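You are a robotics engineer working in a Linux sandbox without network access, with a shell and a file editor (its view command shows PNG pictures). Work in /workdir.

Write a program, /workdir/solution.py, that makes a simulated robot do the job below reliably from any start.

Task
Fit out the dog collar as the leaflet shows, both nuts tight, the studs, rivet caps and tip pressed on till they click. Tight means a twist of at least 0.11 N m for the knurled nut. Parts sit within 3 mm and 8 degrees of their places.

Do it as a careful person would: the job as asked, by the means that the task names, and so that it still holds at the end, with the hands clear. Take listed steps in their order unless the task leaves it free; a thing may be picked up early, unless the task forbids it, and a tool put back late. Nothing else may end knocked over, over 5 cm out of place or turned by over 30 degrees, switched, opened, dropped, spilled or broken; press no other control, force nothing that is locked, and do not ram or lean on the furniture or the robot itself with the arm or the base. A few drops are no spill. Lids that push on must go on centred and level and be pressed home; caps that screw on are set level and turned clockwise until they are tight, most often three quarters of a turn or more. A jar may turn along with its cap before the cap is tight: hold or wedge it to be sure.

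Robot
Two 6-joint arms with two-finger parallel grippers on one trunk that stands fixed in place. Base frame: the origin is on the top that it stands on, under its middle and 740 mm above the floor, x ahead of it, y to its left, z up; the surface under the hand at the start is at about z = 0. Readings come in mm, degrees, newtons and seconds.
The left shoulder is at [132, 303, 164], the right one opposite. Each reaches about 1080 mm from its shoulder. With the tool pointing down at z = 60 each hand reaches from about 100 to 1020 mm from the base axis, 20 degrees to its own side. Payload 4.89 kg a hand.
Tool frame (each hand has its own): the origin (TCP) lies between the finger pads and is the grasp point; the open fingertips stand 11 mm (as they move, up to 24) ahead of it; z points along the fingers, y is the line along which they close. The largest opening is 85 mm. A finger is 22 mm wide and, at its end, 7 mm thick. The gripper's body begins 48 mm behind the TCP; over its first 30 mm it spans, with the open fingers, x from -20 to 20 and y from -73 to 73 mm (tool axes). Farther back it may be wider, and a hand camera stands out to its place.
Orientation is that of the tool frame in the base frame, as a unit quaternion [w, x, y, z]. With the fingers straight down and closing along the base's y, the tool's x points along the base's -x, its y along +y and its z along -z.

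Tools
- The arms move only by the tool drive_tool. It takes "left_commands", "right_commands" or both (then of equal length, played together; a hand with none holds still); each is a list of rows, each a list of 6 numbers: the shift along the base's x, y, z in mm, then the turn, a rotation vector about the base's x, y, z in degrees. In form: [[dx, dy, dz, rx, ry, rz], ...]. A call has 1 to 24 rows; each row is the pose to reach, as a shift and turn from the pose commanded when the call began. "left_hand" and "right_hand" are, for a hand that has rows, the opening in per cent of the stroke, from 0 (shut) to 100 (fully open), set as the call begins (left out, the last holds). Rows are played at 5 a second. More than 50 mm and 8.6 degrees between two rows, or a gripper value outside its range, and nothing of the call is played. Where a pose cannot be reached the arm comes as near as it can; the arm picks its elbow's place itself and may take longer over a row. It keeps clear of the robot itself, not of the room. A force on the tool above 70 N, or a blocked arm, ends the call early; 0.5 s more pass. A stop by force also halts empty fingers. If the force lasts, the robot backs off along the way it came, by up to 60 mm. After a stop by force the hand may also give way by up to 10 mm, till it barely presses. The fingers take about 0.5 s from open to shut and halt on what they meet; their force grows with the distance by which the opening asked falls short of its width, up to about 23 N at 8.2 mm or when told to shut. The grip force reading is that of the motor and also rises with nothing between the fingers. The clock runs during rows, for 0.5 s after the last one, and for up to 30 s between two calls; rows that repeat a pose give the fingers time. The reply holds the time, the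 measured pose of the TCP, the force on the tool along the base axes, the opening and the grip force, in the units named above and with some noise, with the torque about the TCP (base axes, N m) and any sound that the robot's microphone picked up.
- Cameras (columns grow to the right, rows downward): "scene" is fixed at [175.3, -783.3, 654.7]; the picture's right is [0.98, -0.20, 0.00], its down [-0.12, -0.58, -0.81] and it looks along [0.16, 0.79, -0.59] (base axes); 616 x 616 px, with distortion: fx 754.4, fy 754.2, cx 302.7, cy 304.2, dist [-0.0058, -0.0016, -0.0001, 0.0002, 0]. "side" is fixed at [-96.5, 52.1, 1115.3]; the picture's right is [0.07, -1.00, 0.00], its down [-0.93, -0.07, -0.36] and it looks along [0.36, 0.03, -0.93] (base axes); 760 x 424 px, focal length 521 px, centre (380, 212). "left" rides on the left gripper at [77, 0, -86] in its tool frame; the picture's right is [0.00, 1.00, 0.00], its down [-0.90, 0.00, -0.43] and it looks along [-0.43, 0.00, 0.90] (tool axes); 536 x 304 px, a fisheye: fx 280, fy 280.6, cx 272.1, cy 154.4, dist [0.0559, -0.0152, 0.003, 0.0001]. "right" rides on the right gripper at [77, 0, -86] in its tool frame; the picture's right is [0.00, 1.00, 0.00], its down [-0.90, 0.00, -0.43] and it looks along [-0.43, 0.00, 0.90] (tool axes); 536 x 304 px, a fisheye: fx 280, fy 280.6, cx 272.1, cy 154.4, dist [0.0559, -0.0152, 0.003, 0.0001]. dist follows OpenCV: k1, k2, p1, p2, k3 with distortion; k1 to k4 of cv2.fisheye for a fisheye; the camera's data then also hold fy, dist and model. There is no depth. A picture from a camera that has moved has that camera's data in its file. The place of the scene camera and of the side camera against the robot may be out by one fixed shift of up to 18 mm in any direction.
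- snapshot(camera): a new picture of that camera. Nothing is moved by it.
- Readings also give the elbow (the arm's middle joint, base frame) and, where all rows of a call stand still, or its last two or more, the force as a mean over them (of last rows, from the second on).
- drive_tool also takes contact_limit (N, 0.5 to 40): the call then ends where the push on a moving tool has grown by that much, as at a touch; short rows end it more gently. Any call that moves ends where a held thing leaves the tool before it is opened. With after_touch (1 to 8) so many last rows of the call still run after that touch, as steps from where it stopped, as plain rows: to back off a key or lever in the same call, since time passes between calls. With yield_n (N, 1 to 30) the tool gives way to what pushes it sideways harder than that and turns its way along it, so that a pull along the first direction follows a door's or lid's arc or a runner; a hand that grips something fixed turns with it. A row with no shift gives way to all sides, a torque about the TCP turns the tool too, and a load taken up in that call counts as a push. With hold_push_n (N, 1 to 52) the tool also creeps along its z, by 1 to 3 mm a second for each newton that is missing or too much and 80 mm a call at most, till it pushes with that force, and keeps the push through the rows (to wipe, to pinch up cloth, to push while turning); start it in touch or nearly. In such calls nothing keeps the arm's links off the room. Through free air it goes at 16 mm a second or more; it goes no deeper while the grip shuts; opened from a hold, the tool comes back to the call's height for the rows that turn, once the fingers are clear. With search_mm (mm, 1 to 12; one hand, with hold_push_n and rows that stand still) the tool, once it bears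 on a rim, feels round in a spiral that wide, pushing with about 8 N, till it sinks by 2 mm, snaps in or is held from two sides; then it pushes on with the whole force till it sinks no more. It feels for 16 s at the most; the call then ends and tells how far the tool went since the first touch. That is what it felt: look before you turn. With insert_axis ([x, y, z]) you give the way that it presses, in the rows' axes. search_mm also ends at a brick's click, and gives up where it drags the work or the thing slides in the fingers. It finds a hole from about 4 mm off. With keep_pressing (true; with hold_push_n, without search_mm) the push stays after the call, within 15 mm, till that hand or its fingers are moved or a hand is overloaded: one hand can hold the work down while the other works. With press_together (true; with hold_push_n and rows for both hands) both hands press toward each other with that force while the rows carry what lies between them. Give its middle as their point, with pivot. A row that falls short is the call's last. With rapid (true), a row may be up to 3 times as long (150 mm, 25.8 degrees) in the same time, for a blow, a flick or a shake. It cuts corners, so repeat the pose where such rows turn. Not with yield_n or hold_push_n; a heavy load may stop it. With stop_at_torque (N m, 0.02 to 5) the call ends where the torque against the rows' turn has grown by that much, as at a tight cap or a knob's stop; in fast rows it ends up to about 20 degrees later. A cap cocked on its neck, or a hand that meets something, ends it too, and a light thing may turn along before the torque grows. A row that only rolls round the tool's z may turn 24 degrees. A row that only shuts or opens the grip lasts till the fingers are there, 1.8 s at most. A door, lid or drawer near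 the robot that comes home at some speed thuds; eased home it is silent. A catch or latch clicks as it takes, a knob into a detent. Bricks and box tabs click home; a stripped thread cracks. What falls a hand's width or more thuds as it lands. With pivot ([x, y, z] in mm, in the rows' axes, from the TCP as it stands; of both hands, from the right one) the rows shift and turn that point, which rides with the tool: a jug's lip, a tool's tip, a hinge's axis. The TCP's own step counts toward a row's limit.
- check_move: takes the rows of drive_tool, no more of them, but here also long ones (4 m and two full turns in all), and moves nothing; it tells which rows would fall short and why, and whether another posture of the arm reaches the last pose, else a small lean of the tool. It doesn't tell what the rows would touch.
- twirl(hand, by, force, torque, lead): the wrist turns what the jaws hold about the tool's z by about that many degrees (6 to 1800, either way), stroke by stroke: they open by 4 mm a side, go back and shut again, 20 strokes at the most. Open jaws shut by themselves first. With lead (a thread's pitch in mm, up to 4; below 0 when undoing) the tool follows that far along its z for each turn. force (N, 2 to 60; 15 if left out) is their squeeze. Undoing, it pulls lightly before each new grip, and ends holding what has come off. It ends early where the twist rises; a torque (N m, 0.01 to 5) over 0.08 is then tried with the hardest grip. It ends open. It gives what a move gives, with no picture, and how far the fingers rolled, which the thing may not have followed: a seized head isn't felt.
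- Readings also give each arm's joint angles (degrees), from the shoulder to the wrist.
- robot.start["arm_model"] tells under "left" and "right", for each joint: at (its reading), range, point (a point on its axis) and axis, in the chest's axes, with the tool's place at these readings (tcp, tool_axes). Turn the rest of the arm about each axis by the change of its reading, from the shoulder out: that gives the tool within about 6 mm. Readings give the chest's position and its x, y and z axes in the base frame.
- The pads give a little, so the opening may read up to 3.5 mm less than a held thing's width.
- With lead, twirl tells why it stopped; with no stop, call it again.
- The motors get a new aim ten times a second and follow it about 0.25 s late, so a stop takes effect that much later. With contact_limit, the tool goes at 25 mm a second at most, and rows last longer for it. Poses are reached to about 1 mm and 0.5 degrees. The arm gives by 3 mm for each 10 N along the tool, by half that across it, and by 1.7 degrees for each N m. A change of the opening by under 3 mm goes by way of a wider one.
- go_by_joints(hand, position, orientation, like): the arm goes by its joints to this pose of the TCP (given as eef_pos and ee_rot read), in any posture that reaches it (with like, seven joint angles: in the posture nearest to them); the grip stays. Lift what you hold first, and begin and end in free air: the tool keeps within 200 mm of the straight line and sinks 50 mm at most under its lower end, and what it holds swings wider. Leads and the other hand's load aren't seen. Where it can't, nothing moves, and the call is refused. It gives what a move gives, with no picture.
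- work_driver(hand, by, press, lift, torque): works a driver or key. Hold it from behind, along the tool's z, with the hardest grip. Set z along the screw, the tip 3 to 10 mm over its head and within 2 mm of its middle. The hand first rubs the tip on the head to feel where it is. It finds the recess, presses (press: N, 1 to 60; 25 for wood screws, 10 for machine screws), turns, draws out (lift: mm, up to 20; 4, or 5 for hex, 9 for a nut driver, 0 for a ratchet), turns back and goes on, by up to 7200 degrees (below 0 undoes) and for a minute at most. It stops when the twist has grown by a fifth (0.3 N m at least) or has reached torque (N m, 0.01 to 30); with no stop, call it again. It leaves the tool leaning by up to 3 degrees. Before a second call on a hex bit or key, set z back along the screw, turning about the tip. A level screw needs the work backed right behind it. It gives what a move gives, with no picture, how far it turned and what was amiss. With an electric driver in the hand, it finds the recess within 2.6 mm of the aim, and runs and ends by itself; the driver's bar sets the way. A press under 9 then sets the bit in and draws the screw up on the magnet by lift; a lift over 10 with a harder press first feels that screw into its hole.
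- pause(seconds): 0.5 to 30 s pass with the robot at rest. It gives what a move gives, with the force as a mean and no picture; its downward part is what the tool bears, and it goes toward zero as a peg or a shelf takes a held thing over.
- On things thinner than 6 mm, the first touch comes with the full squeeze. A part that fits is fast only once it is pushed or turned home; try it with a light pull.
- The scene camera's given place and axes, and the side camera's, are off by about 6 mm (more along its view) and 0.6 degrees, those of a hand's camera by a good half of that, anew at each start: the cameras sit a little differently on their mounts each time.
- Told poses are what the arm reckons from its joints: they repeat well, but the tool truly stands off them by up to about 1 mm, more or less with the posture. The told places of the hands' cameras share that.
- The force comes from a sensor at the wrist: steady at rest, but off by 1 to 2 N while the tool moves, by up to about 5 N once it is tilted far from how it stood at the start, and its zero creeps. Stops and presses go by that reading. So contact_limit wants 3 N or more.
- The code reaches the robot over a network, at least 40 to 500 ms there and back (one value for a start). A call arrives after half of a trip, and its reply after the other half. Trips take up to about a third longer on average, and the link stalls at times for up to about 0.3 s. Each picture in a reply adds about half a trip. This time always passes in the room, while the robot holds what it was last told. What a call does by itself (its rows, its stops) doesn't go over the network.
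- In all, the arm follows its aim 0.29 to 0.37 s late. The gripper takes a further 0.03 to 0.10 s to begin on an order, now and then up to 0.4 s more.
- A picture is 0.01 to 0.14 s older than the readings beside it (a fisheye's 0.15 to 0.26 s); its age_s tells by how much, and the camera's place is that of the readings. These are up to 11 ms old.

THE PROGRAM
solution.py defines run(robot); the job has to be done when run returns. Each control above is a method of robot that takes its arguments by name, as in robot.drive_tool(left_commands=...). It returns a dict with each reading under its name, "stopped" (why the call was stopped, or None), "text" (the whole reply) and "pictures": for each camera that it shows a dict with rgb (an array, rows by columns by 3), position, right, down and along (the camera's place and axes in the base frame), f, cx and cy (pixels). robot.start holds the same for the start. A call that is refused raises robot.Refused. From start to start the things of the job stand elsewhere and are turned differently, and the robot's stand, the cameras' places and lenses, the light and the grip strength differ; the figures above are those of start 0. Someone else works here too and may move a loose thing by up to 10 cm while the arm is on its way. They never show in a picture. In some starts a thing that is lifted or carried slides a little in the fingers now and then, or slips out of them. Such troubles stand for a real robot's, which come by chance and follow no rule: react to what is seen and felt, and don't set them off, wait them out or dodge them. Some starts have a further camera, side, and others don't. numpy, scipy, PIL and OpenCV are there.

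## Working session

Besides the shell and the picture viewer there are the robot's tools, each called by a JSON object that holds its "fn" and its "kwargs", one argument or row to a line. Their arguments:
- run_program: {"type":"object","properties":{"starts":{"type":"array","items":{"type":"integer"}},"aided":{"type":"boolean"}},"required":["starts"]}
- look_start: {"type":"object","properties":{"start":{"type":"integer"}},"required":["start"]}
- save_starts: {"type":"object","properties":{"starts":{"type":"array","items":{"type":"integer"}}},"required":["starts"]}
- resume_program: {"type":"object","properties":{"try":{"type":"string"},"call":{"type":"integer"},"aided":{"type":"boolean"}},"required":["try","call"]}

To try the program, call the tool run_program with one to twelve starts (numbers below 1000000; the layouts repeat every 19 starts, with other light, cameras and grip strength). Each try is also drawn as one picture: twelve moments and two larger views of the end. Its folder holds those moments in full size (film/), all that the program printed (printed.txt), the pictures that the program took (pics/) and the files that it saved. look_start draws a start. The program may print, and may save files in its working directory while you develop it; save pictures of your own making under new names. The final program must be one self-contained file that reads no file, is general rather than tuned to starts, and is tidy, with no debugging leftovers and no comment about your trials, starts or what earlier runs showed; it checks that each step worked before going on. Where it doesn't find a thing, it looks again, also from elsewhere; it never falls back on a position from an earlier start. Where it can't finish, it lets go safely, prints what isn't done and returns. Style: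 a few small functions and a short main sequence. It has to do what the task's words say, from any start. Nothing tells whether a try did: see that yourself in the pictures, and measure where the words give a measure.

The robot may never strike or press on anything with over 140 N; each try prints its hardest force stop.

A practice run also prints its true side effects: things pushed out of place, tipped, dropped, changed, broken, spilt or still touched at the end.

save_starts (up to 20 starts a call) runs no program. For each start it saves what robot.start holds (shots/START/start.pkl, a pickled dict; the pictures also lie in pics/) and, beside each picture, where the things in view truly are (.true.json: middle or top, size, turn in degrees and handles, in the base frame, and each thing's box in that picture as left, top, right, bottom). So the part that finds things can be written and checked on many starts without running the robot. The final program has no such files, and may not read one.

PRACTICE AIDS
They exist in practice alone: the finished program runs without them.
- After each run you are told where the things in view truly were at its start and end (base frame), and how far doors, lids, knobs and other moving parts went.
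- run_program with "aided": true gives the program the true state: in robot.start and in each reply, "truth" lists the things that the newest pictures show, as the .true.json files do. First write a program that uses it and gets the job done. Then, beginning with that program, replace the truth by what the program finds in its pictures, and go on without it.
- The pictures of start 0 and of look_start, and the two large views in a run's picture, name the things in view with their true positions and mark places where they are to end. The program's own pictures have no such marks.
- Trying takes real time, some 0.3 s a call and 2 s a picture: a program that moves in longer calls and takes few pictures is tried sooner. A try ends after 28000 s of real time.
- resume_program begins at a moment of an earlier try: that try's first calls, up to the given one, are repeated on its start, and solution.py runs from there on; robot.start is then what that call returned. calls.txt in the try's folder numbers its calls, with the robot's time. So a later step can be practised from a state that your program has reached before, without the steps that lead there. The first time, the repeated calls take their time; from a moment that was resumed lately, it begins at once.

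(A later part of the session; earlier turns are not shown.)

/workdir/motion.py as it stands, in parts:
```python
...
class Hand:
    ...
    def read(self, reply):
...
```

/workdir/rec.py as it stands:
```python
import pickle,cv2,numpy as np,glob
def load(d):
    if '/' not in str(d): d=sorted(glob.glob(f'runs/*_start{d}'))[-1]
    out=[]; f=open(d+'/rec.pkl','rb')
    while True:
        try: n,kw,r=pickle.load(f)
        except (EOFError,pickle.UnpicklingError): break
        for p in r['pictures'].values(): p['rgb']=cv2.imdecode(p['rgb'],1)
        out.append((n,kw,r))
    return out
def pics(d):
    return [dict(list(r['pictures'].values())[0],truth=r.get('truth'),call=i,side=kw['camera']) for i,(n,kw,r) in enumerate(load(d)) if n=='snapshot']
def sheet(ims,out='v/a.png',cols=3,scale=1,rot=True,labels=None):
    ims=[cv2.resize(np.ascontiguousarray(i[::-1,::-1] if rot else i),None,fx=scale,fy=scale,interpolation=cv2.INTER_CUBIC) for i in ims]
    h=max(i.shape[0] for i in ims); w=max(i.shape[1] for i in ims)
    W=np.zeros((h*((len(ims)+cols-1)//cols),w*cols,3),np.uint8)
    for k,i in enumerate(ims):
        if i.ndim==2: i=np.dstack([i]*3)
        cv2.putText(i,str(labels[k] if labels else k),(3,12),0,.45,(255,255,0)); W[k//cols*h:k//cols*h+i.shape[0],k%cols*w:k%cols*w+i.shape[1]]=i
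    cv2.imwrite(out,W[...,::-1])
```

```bash
cd /workdir; cat > story.py <<'E'
import sys,re
d=sys.argv[1]; kind=sys.argv[2]; n=int(sys.argv[3]) if len(sys.argv)>3 else 60
skip=int(sys.argv[4]) if len(sys.argv)>4 else 0
on=False;last=None;out=[];prev=''
for l in open(d+'/log.txt').read().split('\n'):
    m=re.search(r'picture (\d+)',l)
    if m: last=int(m.group(1))
    if l.startswith('====='): on=kind in l
    if not on: continue
    s=re.sub(r'\.0\b','',l)
    s=re.sub(r'TRUE (buckle|lead ring|cover tab|name plate|strap tip)','T',s)
    if l.startswith(('MISHAP','ROOM','DROPPED','DRAGGED','HELD','SEATED','FLOORS','GAVE')) or (l.startswith('LOCATE') and 'none' not in l) or (l.startswith('PLAN') and prev.startswith('LOCATE')):
        out.append(f'{last} '+s[:125])
    if l.startswith('  #') and re.search(r' w (\S+) (\S+)',l) and ' 1 r ' in l and float(re.search(r' w (\S+) (\S+)',l).group(2))>3: out.append('    grip '+s[s.index('['):][:90])
    prev=l
print('\n'.join(out[skip:skip+n]))
E
python3 story.py runs/028_start198 "cover tab" 45
```

```text
21 FLOORS 13 {0: 0.27, 5: 0.74, 13: 0.73}
21 LOCATE cover tab 0.89 [209.49, 160.87, 13, 89.71, 0] T [210, 160, 16] yaw -90 tilt 0 [13, 18]
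21 PLAN [209.49, 160.87, 35.4, 89.71, 0] w31 a0 t0 cost 1.79
22 LOCATE cover tab 0.89 [209.69, 160.64, 13, 89.65, 0] T [210, 160, 16] yaw -90 tilt 0 [13, 18]
    grip [209.5, 161, 35.9] 90 F [0, 0.2, -0.1] Mz 0.02 w 30.7 32.6 
22 MISHAP slipped on purpose
23 DROPPED cover tab [286.3, 221.6, 72.3] [236, 221, 7] tilt 14 uv [-171, -59]
25 FLOORS 0 {0: 0.17, 5: 0.64, 13: 0.53}
25 LOCATE cover tab 0.63 [235.63, 220.93, 5, 93.59, 0] T [236, 221, 7] yaw 93 tilt 14 [0, 14]
25 PLAN [235.63, 220.93, 27.4, 93.59, 0] w31 a0 t0 cost 253.99
26 LOCATE cover tab 0.64 [235.5, 220.97, 5, 94.3, 0] T [236, 221, 7] yaw 93 tilt 14 [0, 14]
26 MISHAP the cover tab was missed
27 FLOORS 5 {0: 0.13, 5: 0.64, 13: 0.53}
27 LOCATE cover tab 0.69 [239.02, 221.65, 5, 89.67, 0] T [239, 221, 6] yaw 89 tilt 14 [0, 12]
27 PLAN [238.85, 191.65, 27.4, -90.33, 0] w31 a30 t0 cost 292.51
28 LOCATE cover tab 0.7 [239.08, 221.64, 5, 89.55, 0] T [239, 221, 6] yaw 89 tilt 14 [0, 12]
28 MISHAP the cover tab was missed
29 FLOORS 5 {0: 0.1, 5: 0.71, 13: 0.59}
29 LOCATE cover tab 0.81 [238.92, 221.83, 5, 89.67, 0] T [240, 221, 7] yaw 90 tilt 15 [1, 14]
29 PLAN [239.1, 251.83, 27.4, 89.67, 0] w31 a30 t0 cost 301.79
30 LOCATE cover tab 0.74 [239.36, 221.65, 5, 90.34, 0] T [240, 221, 7] yaw 90 tilt 15 [1, 14]
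    grip [235.6, 252.4, 36.2] 90 F [-10.2, -0.5, 3.9] Mz -0.04 w 18.5 5.7 
30 MISHAP the cover tab was missed
31 FLOORS 5 {0: 0.1, 5: 0.61, 13: 0.52}
31 LOCATE cover tab 0.69 [239.35, 221.69, 5, 89.8, 0] T [240, 221, 7] yaw 90 tilt 18 [0, 14]
31 PLAN [239.35, 221.69, 27.4, 89.8, 0] w31 a0 t0 cost 320.3
32 LOCATE cover tab 0.63 [239.4, 221.4, 5, 89.96, 0] T [240, 221, 7] yaw 90 tilt 18 [0, 14]
    grip [236, 221.5, 36.3] 90 F [-9.1, -1, 4.3] Mz 0.04 w 18.5 4.9 
32 MISHAP the cover tab was missed
33 FLOORS 5 {0: 0.1, 5: 0.68, 13: 0.53}
33 LOCATE cover tab 0.76 [239.13, 221.99, 5, 89.98, 0] T [240, 221, 7] yaw 90 tilt 18 [0, 14]
33 PLAN [239.11, 191.99, 27.4, -90.02, 0] w31 a30 t0 cost 336.51
34 LOCATE cover tab 0.68 [239.28, 221.75, 5, 89.85, 0] T [240, 221, 7] yaw 90 tilt 18 [0, 14]
34 MISHAP the cover tab was missed
36 FLOORS 0 {0: 0.1, 5: 0.7, 13: 0.58}
36 LOCATE cover tab 0.84 [239.15, 221.86, 5, 90.26, 0] T [240, 221, 7] yaw 90 tilt 13 [1, 13]
36 PLAN [239.02, 251.86, 27.4, -89.74, 0] w31 a-30 t0 cost 351.79
37 LOCATE cover tab 0.7 [239.04, 222.62, 5, 89.91, 0] T [240, 221, 7] yaw 90 tilt 13 [1, 13]
    grip [235.8, 253.2, 36.2] -90 F [-8.3, 0.1, 3.9] Mz 0.03 w 18.7 4.4 
37 MISHAP the cover tab was missed
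39 FLOORS 0 {0: 0.1, 5: 0.59, 13: 0.49}
39 LOCATE cover tab 0.76 [239.39, 221.99, 5, 89.89, 0] T [240, 221, 7] yaw 90 tilt 18 [0, 14]
39 PLAN [239.39, 221.99, 27.4, 89.89, 0] w31 a0 t0 cost 370.3
40 LOCATE cover tab 0.59 [239.43, 221.47, 5, 90.03, 0] T [240, 221, 7] yaw 90 tilt 18 [0, 14]
    grip [236, 221.9, 36.1] 90 F [-9.9, -0.2, 4.2] Mz -0.01 w 18.7 5.7 
```

```bash
cd /workdir && python3 - <<'E'
from rec import *
P=pics('runs/028_start198'); ks=[21,22,25,26,28,30]; sheet([P[i]['rgb'] for i in ks],cols=3,scale=1,labels=ks)
E
grep -n "picture 22" -A22 runs/028_start198/log.txt | cut -c1-150
```

```text
118:  #80 picture 22
119-LOCATE cover tab 0.89 [209.69, 160.64, 13.0, 89.65, 0.0] TRUE cover tab [210.0, 160.0, 16.0] yaw -90.0 tilt 0 [13.0, 18.0]
120-  #81 177.6 9 r [209.5, 160.9, 35.7] 90 F [0.3, 0.3, -0.1] Mz 0.01 w 39.6 0.0 
121-  #82 178.7 1 r [209.5, 161.0, 35.9] 90 F [0.0, 0.2, -0.1] Mz 0.02 w 30.7 32.6 
122-  #83 180.3 4 r [209.7, 160.7, 50.5] 90 F [0.2, -0.2, -1.0] Mz 0.0 w 30.7 33.0 
123-  #84 185.9 24 r [281.6, 214.8, 71.9] -47 F [0.6, -0.6, -0.9] Mz 0.02 w 30.7 32.9 
124-  #85 187.3 3 r [286.3, 221.6, 72.3] -61 F [-0.1, -0.7, -0.9] Mz 0.01 w 30.7 33.0 
125-  #86 188.4 1 r [286.3, 221.7, 72.3] -61 F [0.1, -0.5, -0.4] Mz 0.01 w 40.3 0.1 
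126-  #87 189.4 1 r [286.3, 221.6, 72.3] -61 F [0.1, -0.3, -0.4] Mz 0.0 w 40.3 0.1 
127-MISHAP slipped on purpose
128-  #88 picture 23
129-DROPPED cover tab [286.3, 221.6, 72.3] [236.0, 221.0, 7.0] tilt 14 uv [-171.0, -59.0]
130-===== cover tab -183
131-  #89 193.3 13 r [319.9, 299.8, 249.5] 8 F [1.0, -0.8, 0.9] Mz -0.05 w 85.2 0.1 
132-  #90 picture 24
133-AGAIN ['0.61 [237. 220.   0.]', '0.46 [236. 222.   5.]', '0.45 [238. 223.  13.]', '0.33 [236. 235.   0.]']
134-  #91 199.1 1 r [319.9, 299.8, 249.6] 8 F [1.2, -0.6, 1.3] Mz -0.02 w 39.6 0.0 
135-PLAN [236.8, 220.48, 23.7, 94.1, 0.0] w31 a0.0 t0 cost 0.38
136-  #93 203.6 18 r [237.3, 219.9, 119.1] 94 F [0.6, -0.2, -0.6] Mz 0.02 w 39.6 0.0 
137-  #94 picture 25
138-FLOORS 0.0 {0: 0.17, 5: 0.64, 13: 0.53}
139-LOCATE cover tab 0.63 [235.63, 220.93, 5.0, 93.59, 0.0] TRUE cover tab [236.0, 221.0, 7.0] yaw 93.0 tilt 14 [0.0, 14.0]
140-PLAN [235.63, 220.93, 27.4, 93.59, 0.0] w31 a0.0 t0 cost 253.99
```

View /workdir/v/a.png

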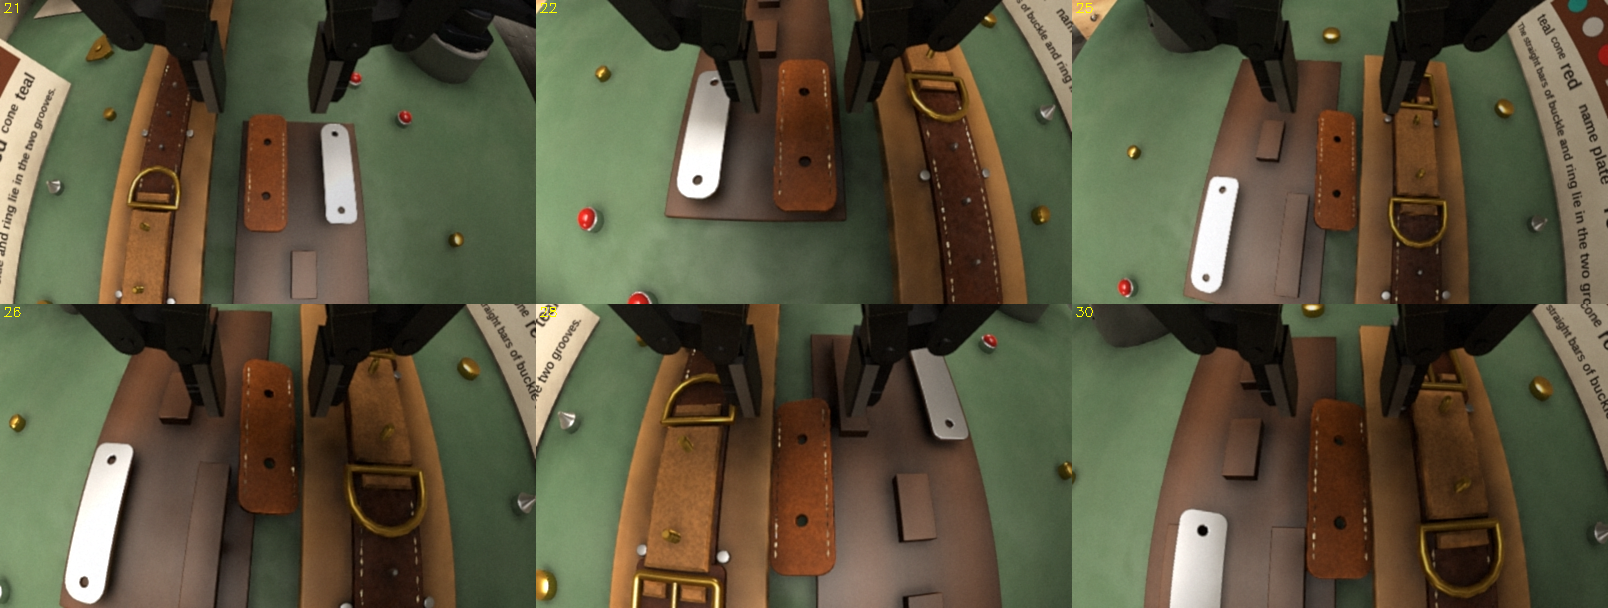

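```bash
cd /workdir && python3 - <<'E'
import glob,re,collections,numpy as np
tot=collections.Counter(); n=0
for f in sorted(glob.glob('runs/02[0-8]_start*/log.txt')):
    L=open(f).read().split('\n'); step=''; out=[]
    for i,l in enumerate(L):
        if l.startswith('====='): step=l[6:]
        if l.startswith('MISHAP the part slipped'):
            d=[x for x in L[i:i+4] if x.startswith('DROPPED')]
            # time since last closing
            t=float(L[i-1].split()[1]) if L[i-1].startswith('  #') else 0
            t0=None
            for x in L[i-1::-1][:12]:
                m=re.search(r'#\d+ (\S+) 1 r .* w (\S+) (\S+)',x)
                if m and float(m.group(3))>10: t0=float(m.group(1)); break
            out.append(f"{step.rsplit(' ',1)[0]}@{(t-t0) if t0 else -1:.1f}s "+(re.sub(r'\.0\b','',d[0][d[0].index('tilt'):]) if d else ''))
    n+=1
    if out: print(f.split('/')[1],out)
print(n)
E
```

```text
Traceback (most recent call last):
  File "<stdin>", line 15, in <module>
ValueError: substring not found
```

```bash
cd /workdir && for s in 199 200 201 202 203 208; do echo == $s; grep "DROPPED\|MISHAP\|GAVE\|SEATED" runs/028_start$s/log.txt | sed -E 's/DROPPED (.*) \[[^]]*\] (\[[^]]*\] tilt)/D \1 \2/; s/MISHAP (the )?//; s/\.0\b//g; s/SEATED ([a-z ]+) (True|False).*/OK? \1/' | grep -v "on purpose" | tr '\n' ';' | sed 's/;D /\n  D /g' | cut -c1-260; echo; done
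```

```text
== 199
D buckle [279, 286, 16] tilt 0 uv [-236, -116]
  D buckle [317, 286, 8] tilt 0 uv [-236, -78];OK? buckle
  D lead ring [299, 213, 12] tilt 12 uv [-163, -96]
  D lead ring [347, 177, 11] tilt 26 uv [-127, -48];no lead ring could be taken up;no lead ring could be taken up;no lead ring could be taken up;no lead ring could be taken up;no lead ring could be taken up;no lead ring could be taken up;GAVE UP lead ring no l
  D name plate [316, 15, 2] tilt 180 uv [35, -79]
  D name plate [319, 16, 2] tilt 180 uv [34, -76];OK? name plate;OK? strap tip;

== 200
D buckle [343, 190, 11] tilt 19 uv [-241, -53];no buckle could be taken up;no buckle could be taken up;no buckle could be taken up;no buckle could be taken up;no buckle could be taken up;no buckle could be taken up
  D buckle [388, 199, 22] tilt 9 uv [-250, -8]
  D lead ring [358, 92, 15] tilt 12 uv [-143, -38];lead ring was missed;no lead ring could be taken up;no lead ring could be taken up;no lead ring could be taken up;part slipped out of the fingers
  D lead ring [334, 224, 3] tilt 0 uv [-275, -62];lead ring was missed
  D lead ring [370, 80, 19] tilt 17 uv [-131, -26];OK? cover tab
  D name plate [321, -59, 2] tilt 0 uv [8, -75];name plate was missed;name plate was missed
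  D name plate [386, -84, 23] tilt 19 uv [33, -10];OK? name plate
  D strap tip [295, -90, 5] tilt 11 uv [40, -101]
  D strap tip [400, -328, 17] tilt 14 uv [277, 5];OK? strap tip;

== 201
D buckle [324, 242, 3] tilt 0 uv [-242, -72]
  D buckle [339, 239, 9] tilt 19 uv [-239, -57];no buckle could be taken up;no buckle could be taken up;no buckle could be taken up;no buckle could be taken up;no buckle could be taken up;no buckle could be taken up;GAVE UP buckle no buckle could be taken up;O
  D cover tab [311, 134, 6] tilt 9 uv [-134, -85];cover tab was missed;cover tab was missed;cover tab was missed;cover tab was missed;cover tab was missed;cover tab was missed
  D cover tab [330, 282, 3] tilt 0 uv [-282, -66]
  D name plate [327, 10, 14] tilt 1 uv [-10, -69]
  D name plate [340, -13, 10] tilt 13 uv [13, -56];name plate was missed;name plate was missed;name plate was missed;name plate was missed;name plate was missed;name plate was missed;GAVE UP name plate the name plate was missed
  D strap tip [359, -235, 16] tilt 24 uv [235, -37]
  D strap tip [317, -222, 5] tilt 11 uv [222, -79];OK? strap tip;

== 202
D buckle [187, 179, 13] tilt 13 uv [-178, -209];buckle was missed;OK? buckle
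  D lead ring [207, 119, 13] tilt 17 uv [-118, -189];lead ring was missed;no lead ring could be taken up;no lead ring could be taken up;no lead ring could be taken up;no lead ring could be taken up;no lead ring could be taken up;no lead ring could be taken up;
  D cover tab [306, 141, 3] tilt 0 uv [-140, -90]
  D cover tab [323, 148, 10] tilt 9 uv [-147, -73];OK? cover tab;OK? name plate;OK? strap tip;

== 203
OK? buckle;OK? lead ring
  D cover tab [257, 180, 18] tilt 19 uv [-131, -38];part slipped out of the fingers
  D cover tab [252, 175, 17] tilt 18 uv [-126, -43]
  D cover tab [190, -141, 3] tilt 0 uv [190, -105];part slipped out of the fingers
  D cover tab [234, 170, 3] tilt 0 uv [-121, -61];cover tab was missed;OK? cover tab;name plate has slid in the fingers
  D name plate [217, -138, 8] tilt 9 uv [187, -78];OK? name plate
  D strap tip [188, -10, 6] tilt 180 uv [59, -107];strap tip has slid in the fingers;strap tip has slid in the fingers;strap tip has slid in the fingers;OK? strap tip;strap tip is not in its place;no strap tip could be taken up;no strap tip could be taken up;n

== 208
D buckle [239, 265, 12] tilt 10 uv [-164, -57];no buckle could be taken up;no buckle could be taken up;no buckle could be taken up;no buckle could be taken up;no buckle could be taken up;no buckle could be taken up;no buckle could be taken up;GAVE UP buckle no
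  D cover tab [258, 261, 25] tilt 20 uv [-160, -38]
  D cover tab [261, 286, 20] tilt 9 uv [-185, -35];cover tab was missed;cover tab was missed;cover tab was missed;cover tab was missed;cover tab was missed;cover tab was missed;GAVE UP cover tab the cover tab was missed
  D name plate [231, 213, 10] tilt 14 uv [-112, -65];name plate was missed;name plate was missed;name plate was missed;name plate was missed;name plate was missed;name plate was missed;name plate was missed;GAVE UP name plate the name plate was missed
  D strap tip [241, -133, 9] tilt 31 uv [234, -54];part slipped out of the fingers
  D strap tip [234, -131, 11] tilt 33 uv [232, -61];strap tip was missed;strap tip was missed
  D strap tip [216, -120, 5] tilt 11 uv [221, -79];OK? strap tip;
```

```bash
cd /workdir && cat > slips.py <<'E'
import glob,re,sys
n=0
for f in sorted(glob.glob('runs/0[2-9]*_start*/log.txt')):
    if f<'runs/'+(sys.argv[1] if len(sys.argv)>1 else '020'): continue
    L=open(f).read().split('\n'); step=''; out=[]
    for i,l in enumerate(L):
        if l.startswith('====='): step=l[6:]
        if l.startswith('MISHAP the part slipped'):
            d=[x for x in L[i:i+4] if x.startswith('DROPPED') and 'tilt' in x]
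            t=float(L[i-1].split()[1]) if L[i-1].startswith('  #') else 0
            t0=None
            for x in L[i-1::-1][:12]:
                m=re.search(r'#\d+ (\S+) 1 r .* w (\S+) (\S+)',x)
                if m and float(m.group(3))>10: t0=float(m.group(1)); break
            out.append(f"{step.rsplit(' ',1)[0].split()[-1]}@{(t-t0) if t0 else -1:.1f}s "+(re.sub(r'\.0\b','',d[0][d[0].index('tilt'):]).replace('tilt ','t').replace(' uv ','') if d else ''))
    n+=1
    if out: print(f.split('/')[1],'; '.join(out))
print(n)
E
python3 slips.py; python3 story.py runs/028_start199 "lead ring" 30 8; python3 story.py runs/028_start201 "buckle" 22 12
```

```text
020_start117 stud@6.1s 
021_start123 buckle@3.9s ; nut@5.0s 
022_start126 stud@3.7s 
022_start131 stud@5.2s ; stud@10.5s 
022_start132 tip@4.0s 
022_start134 tip@2.0s 
023_start143 rivet@5.2s 
024_start163 plate@12.6s t0[29, 0]; stud@5.1s t0[54, -60]
024_start164 nut@3.8s t90[-123, -2]; nut@3.6s t4[-206, -0]
024_start166 stud@8.5s t0[-98, -10]; stud@8.5s t117[85, -10]
024_start167 nut@3.0s t0[-121, -53]; plate@11.4s t0[16, -146]
024_start168 buckle@3.5s t0[-327, -78]; stud@5.3s t88[100, -48]
024_start169 tab@5.8s t18[-160, -40]; plate@4.5s t22[22, -95]
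025_start173 nut@3.5s t0[-205, -1]
025_start176 stud@2.9s t0[91, 1]
025_start177 nut@3.3s t93[-107, -48]; tip@3.5s t11[47, -77]; tip@4.1s t11[70, -64]; tip@4.5s t11[138, -75]
026_start178 stud@4.6s t117[-43, 0]
026_start180 stud@6.7s t0[-96, -60]
026_start184 buckle@3.7s t0[-237, -100]; plate@5.3s t12[-54, -57]; tip@4.1s t15[73, -53]
026_start187 stud@11.8s t0[123, 0]
026_start189 buckle@13.1s t0[-240, 0]; plate@6.4s t12[-40, -60]
027_start193 stud@6.0s t119[335, -30]; stud@6.3s t0[123, -0]
027_start194 ring@-1.0s t28[-239, -126]
027_start196 buckle@4.3s t24[-293, -29]; buckle@4.2s t0[-323, -61]; buckle@7.1s t9[-252, -4]
028_start200 ring@4.5s t0[-275, -62]
028_start203 tab@3.7s t18[-126, -43]; tab@5.3s t0[-121, -61]
028_start208 tip@-1.0s t33[232, -61]
82
43 LOCATE lead ring 0.74 [301.34, 212.89, 5, 269.3, 0] T [299, 213, 12] yaw -91 tilt 12 [5, 18]
43 PLAN [301.53, 228.09, 26.07, -0.7, 0] w4.3 a0 t0 cost 125.81
44 LOCATE lead ring 0.28 [302.77, 212.42, 5, 267.3, 0] T [299, 213, 12] yaw -91 tilt 12 [5, 18]
    grip [303.4, 227.7, 29.5] -2 F [0.7, -1.1, 0.1] Mz 0.03 w 4.8 41.4 
44 ROOM 46.39 [176, 164, 0, -90, 0]
45 FLOORS 0 {0: 0.93, 5: 0.46, 13: 0.39}
45 LOCATE lead ring 0.93 [175.64, 154.29, 0, 261.23, 0] T [175, 155, 3] yaw -99 tilt 0 [0, 5]
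45 PLAN [176.55, 160.22, 22.21, -98.77, 0] w44 a0 t0 cost 0.48
46 LOCATE lead ring 0.92 [175.16, 154.29, 0, 259.23, 0] T [175, 155, 3] yaw -99 tilt 0 [0, 5]
    grip [176.6, 160.2, 22.5] -100 F [-0.4, -0.4, 0] Mz 0 w 44 44.1 
46 MISHAP slipped on purpose
47 DROPPED lead ring [353.2, 178.3, 71.6] [347, 177, 11] tilt 26 uv [-127, -48]
49 FLOORS 0 {0: 0.4, 5: 0.49, 13: 0.43}
49 LOCATE lead ring 0.41 [348.39, 173.61, 0, 257.13, 0] T [347, 177, 11] yaw -95 tilt 26 [-2, 24]
49 PLAN [345.45, 160.75, 24.47, -12.87, 0] w8.1 a0 t0 cost 73.73
50 LOCATE lead ring 0.22 [349.86, 177.04, 0, 261.13, 0] T [347, 177, 11] yaw -95 tilt 26 [-2, 24]
52 FLOORS 0 {0: 0.4, 5: 0.49, 13: 0.42}
52 LOCATE lead ring 0.4 [348.7, 173.32, 0, 257.3, 0] T [347, 177, 11] yaw -95 tilt 26 [-2, 24]
52 PLAN [345.8, 160.44, 24.47, -12.7, 0] w8.1 a0 t0 cost 76.08
53 LOCATE lead ring 0.22 [349.19, 176.74, 0, 259.3, 0] T [347, 177, 11] yaw -95 tilt 26 [-2, 24]
55 FLOORS 0 {0: 0.33, 5: 0.47, 13: 0.43}
55 LOCATE lead ring 0.47 [349.16, 179.08, 5, 276.22, 0] T [347, 177, 11] yaw -95 tilt 26 [-2, 24]
55 PLAN [347.52, 194.2, 26.07, 6.22, 0] w4.3 a0 t0 cost 59.19
56 LOCATE lead ring 0.22 [348.21, 177.17, 5, 264.22, 0] T [347, 177, 11] yaw -95 tilt 26 [-2, 24]
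63 FLOORS 5 {0: 0.39, 5: 0.54, 13: 0.57}
63 LOCATE lead ring 0.55 [350.05, 176.3, 5, 263.82, 0] T [347, 177, 11] yaw -95 tilt 26 [-2, 24]
63 PLAN [348.62, 163.18, 26.17, -6.18, 0] w8.1 a0 t0 cost 77.41
64 LOCATE lead ring 0.18 [348.14, 176.78, 5, 263.82, 0] T [347, 177, 11] yaw -95 tilt 26 [-2, 24]
65 FLOORS 13 {0: 0.4, 5: 0.56, 13: 0.57}
65 LOCATE lead ring 0.59 [347.3, 177.07, 13, 263.87, 0] T [347, 177, 11] yaw -95 tilt 26 [-2, 24]
18 MISHAP slipped on purpose
19 DROPPED buckle [373.7, 239.7, 72.5] [339, 239, 9] tilt 19 uv [-239, -57]
21 FLOORS 0 {0: 0.64, 5: 0.47, 13: 0.4}
21 LOCATE buckle 0.64 [340.11, 236.07, 0, 85.6, 0] T [339, 239, 9] yaw 89 tilt 19 [0, 19]
21 PLAN [320.47, 237.58, 24.37, -94.4, 0] w4.3 a0 t0 cost 40.39
22 LOCATE buckle 0.21 [341.14, 235.56, 0, 87.6, 0] T [339, 239, 9] yaw 89 tilt 19 [0, 19]
24 FLOORS 0 {0: 0.64, 5: 0.48, 13: 0.42}
24 LOCATE buckle 0.64 [340.25, 235.94, 0, 85.43, 0] T [339, 239, 9] yaw 89 tilt 19 [0, 19]
24 PLAN [320.62, 237.51, 24.37, 85.43, 0] w4.3 a0 t0 cost 41.71
25 LOCATE buckle 0.15 [341.28, 241.57, 0, 95.43, 0] T [339, 239, 9] yaw 89 tilt 19 [0, 19]
27 FLOORS 0 {0: 0.62, 5: 0.46, 13: 0.4}
27 LOCATE buckle 0.62 [340.08, 241.25, 0, 93.58, 0] T [339, 239, 9] yaw 89 tilt 19 [0, 19]
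27 PLAN [320.42, 240.02, 24.37, 93.58, 0] w4.3 a0 t0 cost 40.37
28 LOCATE buckle 0.22 [341.63, 241.25, 0, 91.58, 0] T [339, 239, 9] yaw 89 tilt 19 [0, 19]
35 FLOORS 0 {0: 0.64, 5: 0.51, 13: 0.47}
35 LOCATE buckle 0.64 [341.17, 235.45, 0, 85.23, 0] T [339, 239, 9] yaw 89 tilt 19 [0, 19]
35 PLAN [321.54, 237.09, 24.37, -94.77, 0] w4.3 a0 t0 cost 40.4
36 LOCATE buckle 0.24 [341.68, 235.45, 0, 85.23, 0] T [339, 239, 9] yaw 89 tilt 19 [0, 19]
37 FLOORS 0 {0: 0.59, 5: 0.44, 13: 0.37}
37 LOCATE buckle 0.59 [339.39, 241.04, 0, 95.21, 0] T [339, 239, 9] yaw 89 tilt 19 [0, 19]
37 PLAN [319.77, 239.25, 24.37, -84.79, 0] w4.3 a0 t0 cost 41.7
38 LOCATE buckle 0.16 [340.93, 234.86, 0, 85.21, 0] T [339, 239, 9] yaw 89 tilt 19 [0, 19]
```

```bash
cd /workdir && python3 story.py runs/028_start201 "cover tab" 20 4; echo; python3 story.py runs/028_start201 "name plate" 16 18; echo;  python3 story.py runs/028_start208 "cover tab" 18 16; echo; python3 story.py runs/028_start208 "name plate" 14 6; echo;  python3 story.py runs/028_start198 "name plate" 14 4
```

```text
    grip [279.8, 118, 35.3] -87 F [0.7, 0.7, 0.7] Mz -0.01 w 30.7 41 
233 MISHAP slipped on purpose
234 DROPPED cover tab [302.6, 130.8, 72] [311, 134, 6] tilt 9 uv [-134, -85]
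236 FLOORS 0 {0: 0.49, 5: 0.61, 13: 0.5}
236 LOCATE cover tab 0.77 [311.87, 134.43, 0, 103.24, 0] T [311, 134, 6] yaw -77 tilt 9 [0, 12]
236 PLAN [311.87, 134.43, 23.7, 103.24, 0] w31 a0 t0 cost 120.56
237 LOCATE cover tab 0.58 [312.22, 134.32, 0, 103.2, 0] T [311, 134, 6] yaw -77 tilt 9 [0, 12]
    grip [312.1, 134.1, 59.1] 103 F [0.5, 0.2, 0.1] Mz 0.01 w 0 29.8 
237 DRAGGED [312.22, 134.32, 0, 103.2, 0] [312.22, 26.32]
237 MISHAP the cover tab was missed
238 FLOORS 0 {0: 0.1, 5: 0.1, 13: 0.1}
240 FLOORS 0 {0: 0.52, 5: 0.58, 13: 0.45}
240 LOCATE cover tab 0.94 [328.51, 112.03, 0, 90.99, 0] T [328, 112, 3] yaw -89 tilt 0 [0, 5]
240 PLAN [328.51, 112.03, 23.7, -89.01, 0] w31 a0 t0 cost 166.78
241 LOCATE cover tab 0.89 [328.43, 112.13, 0, 91.03, 0] T [328, 112, 3] yaw -89 tilt 0 [0, 5]
    grip [328.8, 111.7, 58.9] -89 F [0.3, 0.6, 0.3] Mz 0.01 w 0 29 
241 DRAGGED [328.43, 112.13, 0, 91.03, 0] [328.43, 152.13]
241 MISHAP the cover tab was missed
242 FLOORS 0 {0: 0.59, 5: 0.57, 13: 0.44}
242 LOCATE cover tab 0.9 [328.07, 152.29, 0, 90.67, 0] T [327, 152, 3] yaw -89 tilt 0 [0, 5]

266 FLOORS 0 {0: 0.45, 5: 0.53, 13: 0.58}
266 LOCATE name plate 0.63 [340.24, -13.04, 13, 33.9, 0] T [340, -13, 10] yaw -146 tilt 13 [-1, 21]
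266 PLAN [340.24, -13.04, 36.08, 33.9, 0] w24 a0 t0 cost 3.38
267 LOCATE name plate 0.46 [342.13, -11.96, 13, 33.75, 0] T [340, -13, 10] yaw -146 tilt 13 [-1, 21]
267 MISHAP the name plate was missed
268 FLOORS 13 {0: 0.49, 5: 0.54, 13: 0.58}
268 LOCATE name plate 0.72 [336.47, -7.11, 13, 40.14, 0] T [336, -7, 9] yaw -140 tilt 13 [-1, 20]
268 PLAN [336.47, -7.11, 36.08, 40.14, 0] w24 a0 t0 cost 0.8
269 LOCATE name plate 0.58 [336.22, -7.02, 13, 39.36, 0] T [336, -7, 9] yaw -140 tilt 13 [-1, 20]
269 MISHAP the name plate was missed
270 FLOORS 13 {0: 0.53, 5: 0.51, 13: 0.52}
270 LOCATE name plate 0.71 [332.61, -3.34, 13, 44.73, 0] T [332, -3, 9] yaw -136 tilt 12 [-1, 18]
270 PLAN [351.08, 14.96, 36.08, 44.73, 0] w24 a26 t0 cost 27.78
271 LOCATE name plate 0.48 [332.32, -3.45, 13, 44.58, 0] T [332, -3, 9] yaw -136 tilt 12 [-1, 18]
    grip [351.4, 15.1, 36.1] 44 F [1.8, -0.7, 2.4] Mz 0.03 w 24.1 40.7 
271 ROOM 52.38 [254, 12, 0, 0, 0]

289 LOCATE cover tab 0.93 [191.14, -55.62, 0, 1.26, 0] T [191, -56, 3] yaw -179 tilt 0 [0, 5]
    grip [191.2, -55.7, 23.8] 1 F [0.1, 0.7, 1.5] Mz -0.02 w 30.9 38.9 
289 MISHAP slipped on purpose
290 DROPPED cover tab [268, 284, 72] [261, 286, 20] tilt 9 uv [-185, -35]
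292 FLOORS 0 {0: 0.23, 5: 0.27, 13: 0.29}
292 LOCATE cover tab 0.66 [261.45, 285.59, 13, 92.9, 0] T [261, 286, 20] yaw 93 tilt 9 [12, 28]
292 PLAN [261.45, 285.59, 35.4, -87.1, 0] w31 a0 t0 cost 175.38
293 LOCATE cover tab 0.52 [261.11, 285.3, 13, 92.01, 0] T [261, 286, 20] yaw 93 tilt 9 [12, 28]
293 MISHAP the cover tab was missed
294 FLOORS 13 {0: 0.21, 5: 0.44, 13: 0.51}
294 LOCATE cover tab 0.73 [253.01, 286.67, 13, 87.21, 0] T [253, 286, 18] yaw 88 tilt 5 [11, 25]
294 PLAN [253.01, 286.67, 35.4, 87.21, 0] w31 a0 t0 cost 139.88
295 LOCATE cover tab 0.65 [253.1, 288.46, 13, 87.32, 0] T [253, 286, 18] yaw 88 tilt 5 [11, 25]
295 MISHAP the cover tab was missed
296 FLOORS 13 {0: 0.08, 5: 0.13, 13: 0.14}
298 FLOORS 5 {0: 0.06, 5: 0.11, 13: 0.11}
299 FLOORS 13 {0: 0.06, 5: 0.09, 13: 0.11}
302 FLOORS 5 {0: 0.33, 5: 0.61, 13: 0.48}

312 DROPPED name plate [240.3, 215.1, 71.8] [231, 213, 10] tilt 14 uv [-112, -65]
322 FLOORS 0 {0: 0.29, 5: 0.4, 13: 0.45}
322 LOCATE name plate 0.55 [231.55, 214.38, 13, 101.11, 0] T [231, 213, 10] yaw -80 tilt 14 [-1, 21]
322 PLAN [231.55, 214.38, 36.08, 101.11, 0] w24 a0 t0 cost 123.52
323 LOCATE name plate 0.58 [231.54, 213.91, 13, 101.3, 0] T [231, 213, 10] yaw -80 tilt 14 [-1, 21]
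323 MISHAP the name plate was missed
324 FLOORS 13 {0: 0.32, 5: 0.52, 13: 0.46}
324 LOCATE name plate 0.56 [229.92, 211.45, 13, 106.99, 0] T [228, 211, 9] yaw -74 tilt 12 [-1, 19]
324 PLAN [237.52, 186.59, 36.08, -73.01, 0] w24 a26 t0 cost 102.97
325 LOCATE name plate 0.47 [229.71, 211.82, 13, 106.8, 0] T [228, 211, 9] yaw -74 tilt 12 [-1, 19]
325 MISHAP the name plate was missed
326 FLOORS 13 {0: 0.31, 5: 0.47, 13: 0.45}
326 LOCATE name plate 0.51 [229.5, 210.91, 13, 105.75, 0] T [228, 211, 9] yaw -74 tilt 12 [-1, 19]
326 PLAN [236.56, 185.88, 36.08, -74.25, 0] w24 a26 t0 cost 162.62

42 MISHAP the name plate was missed
43 FLOORS 13 {0: 0.11, 5: 0.91, 13: 0.75}
43 LOCATE name plate 0.54 [186.75, 160.45, 13, 90.4, 0] T [187, 161, 7] yaw -89 tilt 0 [5, 8]
43 PLAN [186.93, 134.45, 36.08, 90.4, 0] w24 a-26 t0 cost 266.83
44 LOCATE name plate 0.42 [186.74, 157.85, 13, 91.97, 0] T [187, 161, 7] yaw -89 tilt 0 [5, 8]
44 MISHAP the name plate was missed
45 FLOORS 13 {0: 0.11, 5: 0.93, 13: 0.76}
45 LOCATE name plate 0.53 [193.94, 165.18, 13, 93.36, 0] T [195, 163, 7] yaw -87 tilt 0 [5, 8]
45 PLAN [193.94, 165.18, 36.08, -86.64, 0] w24 a0 t0 cost 247.13
46 LOCATE name plate 0.45 [193.31, 166.33, 13, 92.36, 0] T [195, 163, 7] yaw -87 tilt 0 [5, 8]
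46 MISHAP the name plate was missed
47 FLOORS 13 {0: 0.13, 5: 0.9, 13: 0.75}
47 LOCATE name plate 0.63 [186.75, 164.09, 13, 89.29, 0] T [187, 163, 7] yaw -91 tilt 0 [5, 8]
47 PLAN [187.08, 190.09, 36.08, 89.29, 0] w24 a26 t0 cost 276.51
```

```bash
cd /workdir && grep -n "picture 267" -A8 runs/028_start201/log.txt | cut -c1-170; grep -n "picture 323" -A7 runs/028_start208/log.txt | cut -c1-170;  grep -n "picture 44$" -A7 runs/028_start198/log.txt | cut -c1-170; python3 - <<'E'
from rec import *
A=pics('runs/028_start201');B=pics('runs/028_start208');C=pics('runs/028_start198')
sheet([A[236]['rgb'],A[240]['rgb'],A[266]['rgb'],B[292]['rgb'],B[322]['rgb'],C[43]['rgb']],cols=3,scale=1,labels=[236,240,266,292,322,43])
E
```

```text
1328:  #938 picture 267
1329-LOCATE name plate 0.46 [342.13, -11.96, 13.0, 33.75, 0.0] TRUE name plate [340.0, -13.0, 10.0] yaw -146.0 tilt 13 [-1.0, 21.0]
1330-  #939 1883.0 13 r [342.4, -11.9, 35.2] 34 F [0.1, 0.3, 0.7] Mz 0.0 w 33.3 0.0 stopped in row 11 (right hand): the force on the tool changed by as much as was asked;
1331-  #940 1884.5 1 r [342.3, -12.0, 36.9] 34 F [-0.1, -0.8, 5.5] Mz 0.01 w 10.6 0.1 
1332-  #941 1886.1 1 r [342.3, -12.0, 37.1] 34 F [0.6, 0.5, -0.2] Mz -0.01 w 33.3 0.0 
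1333-MISHAP the name plate was missed
1334-===== name plate 30
1335-  #942 1887.2 1 r [342.3, -12.0, 37.1] 34 F [0.6, 0.3, 0.1] Mz 0.0 w 33.3 0.1 
1336-PLAN [363.75, 2.49, 36.08, 33.75, 0.0] w24 a26 t0 cost 26.67
1546:  #1102 picture 323
1547-LOCATE name plate 0.58 [231.54, 213.91, 13.0, 101.3, 0.0] TRUE name plate [231.0, 213.0, 10.0] yaw -80.0 tilt 14 [-1.0, 21.0]
1548-  #1103 2495.1 13 r [231.5, 214.0, 39.4] 102 F [-0.3, 0.4, 0.4] Mz 0.0 w 33.3 0.0 stopped in row 10 (right hand): the force on the tool changed by as much as was ask
1549-  #1104 2496.6 1 r [231.5, 214.0, 39.3] 102 F [0.1, 0.1, -0.4] Mz -0.01 w 9.9 0.0 
1550-  #1105 2498.1 1 r [231.5, 214.0, 39.4] 102 F [0.0, 0.3, 0.0] Mz 0.0 w 33.3 0.0 
1551-MISHAP the name plate was missed
1552-===== name plate 30
1553-  #1106 2499.4 1 r [231.5, 214.0, 39.4] 102 F [-0.2, 0.4, -0.4] Mz 0.01 w 33.3 0.0 
284:  #196 picture 44
285-LOCATE name plate 0.42 [186.74, 157.85, 13.0, 91.97, 0.0] TRUE name plate [187.0, 161.0, 7.0] yaw -89.0 tilt 0 [5.0, 8.0]
286-  #197 399.7 13 r [187.5, 132.1, 36.4] 92 F [0.3, -0.2, 1.0] Mz 0.03 w 33.1 0.0 stopped in row 10 (right hand): the force on the tool changed by as much as was asked;
287-  #198 400.9 1 r [187.8, 132.4, 37.3] 92 F [-0.1, -0.1, 2.4] Mz 0.02 w 10.3 0.0 
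288-  #199 402.0 1 r [187.7, 132.3, 36.5] 92 F [0.5, -0.3, -0.1] Mz 0.0 w 33.1 0.0 
289-MISHAP the name plate was missed
290-===== name plate 30
291-  #200 403.0 1 r [187.6, 132.3, 36.5] 92 F [0.2, -0.3, -0.2] Mz 0.0 w 33.1 0.0 
```

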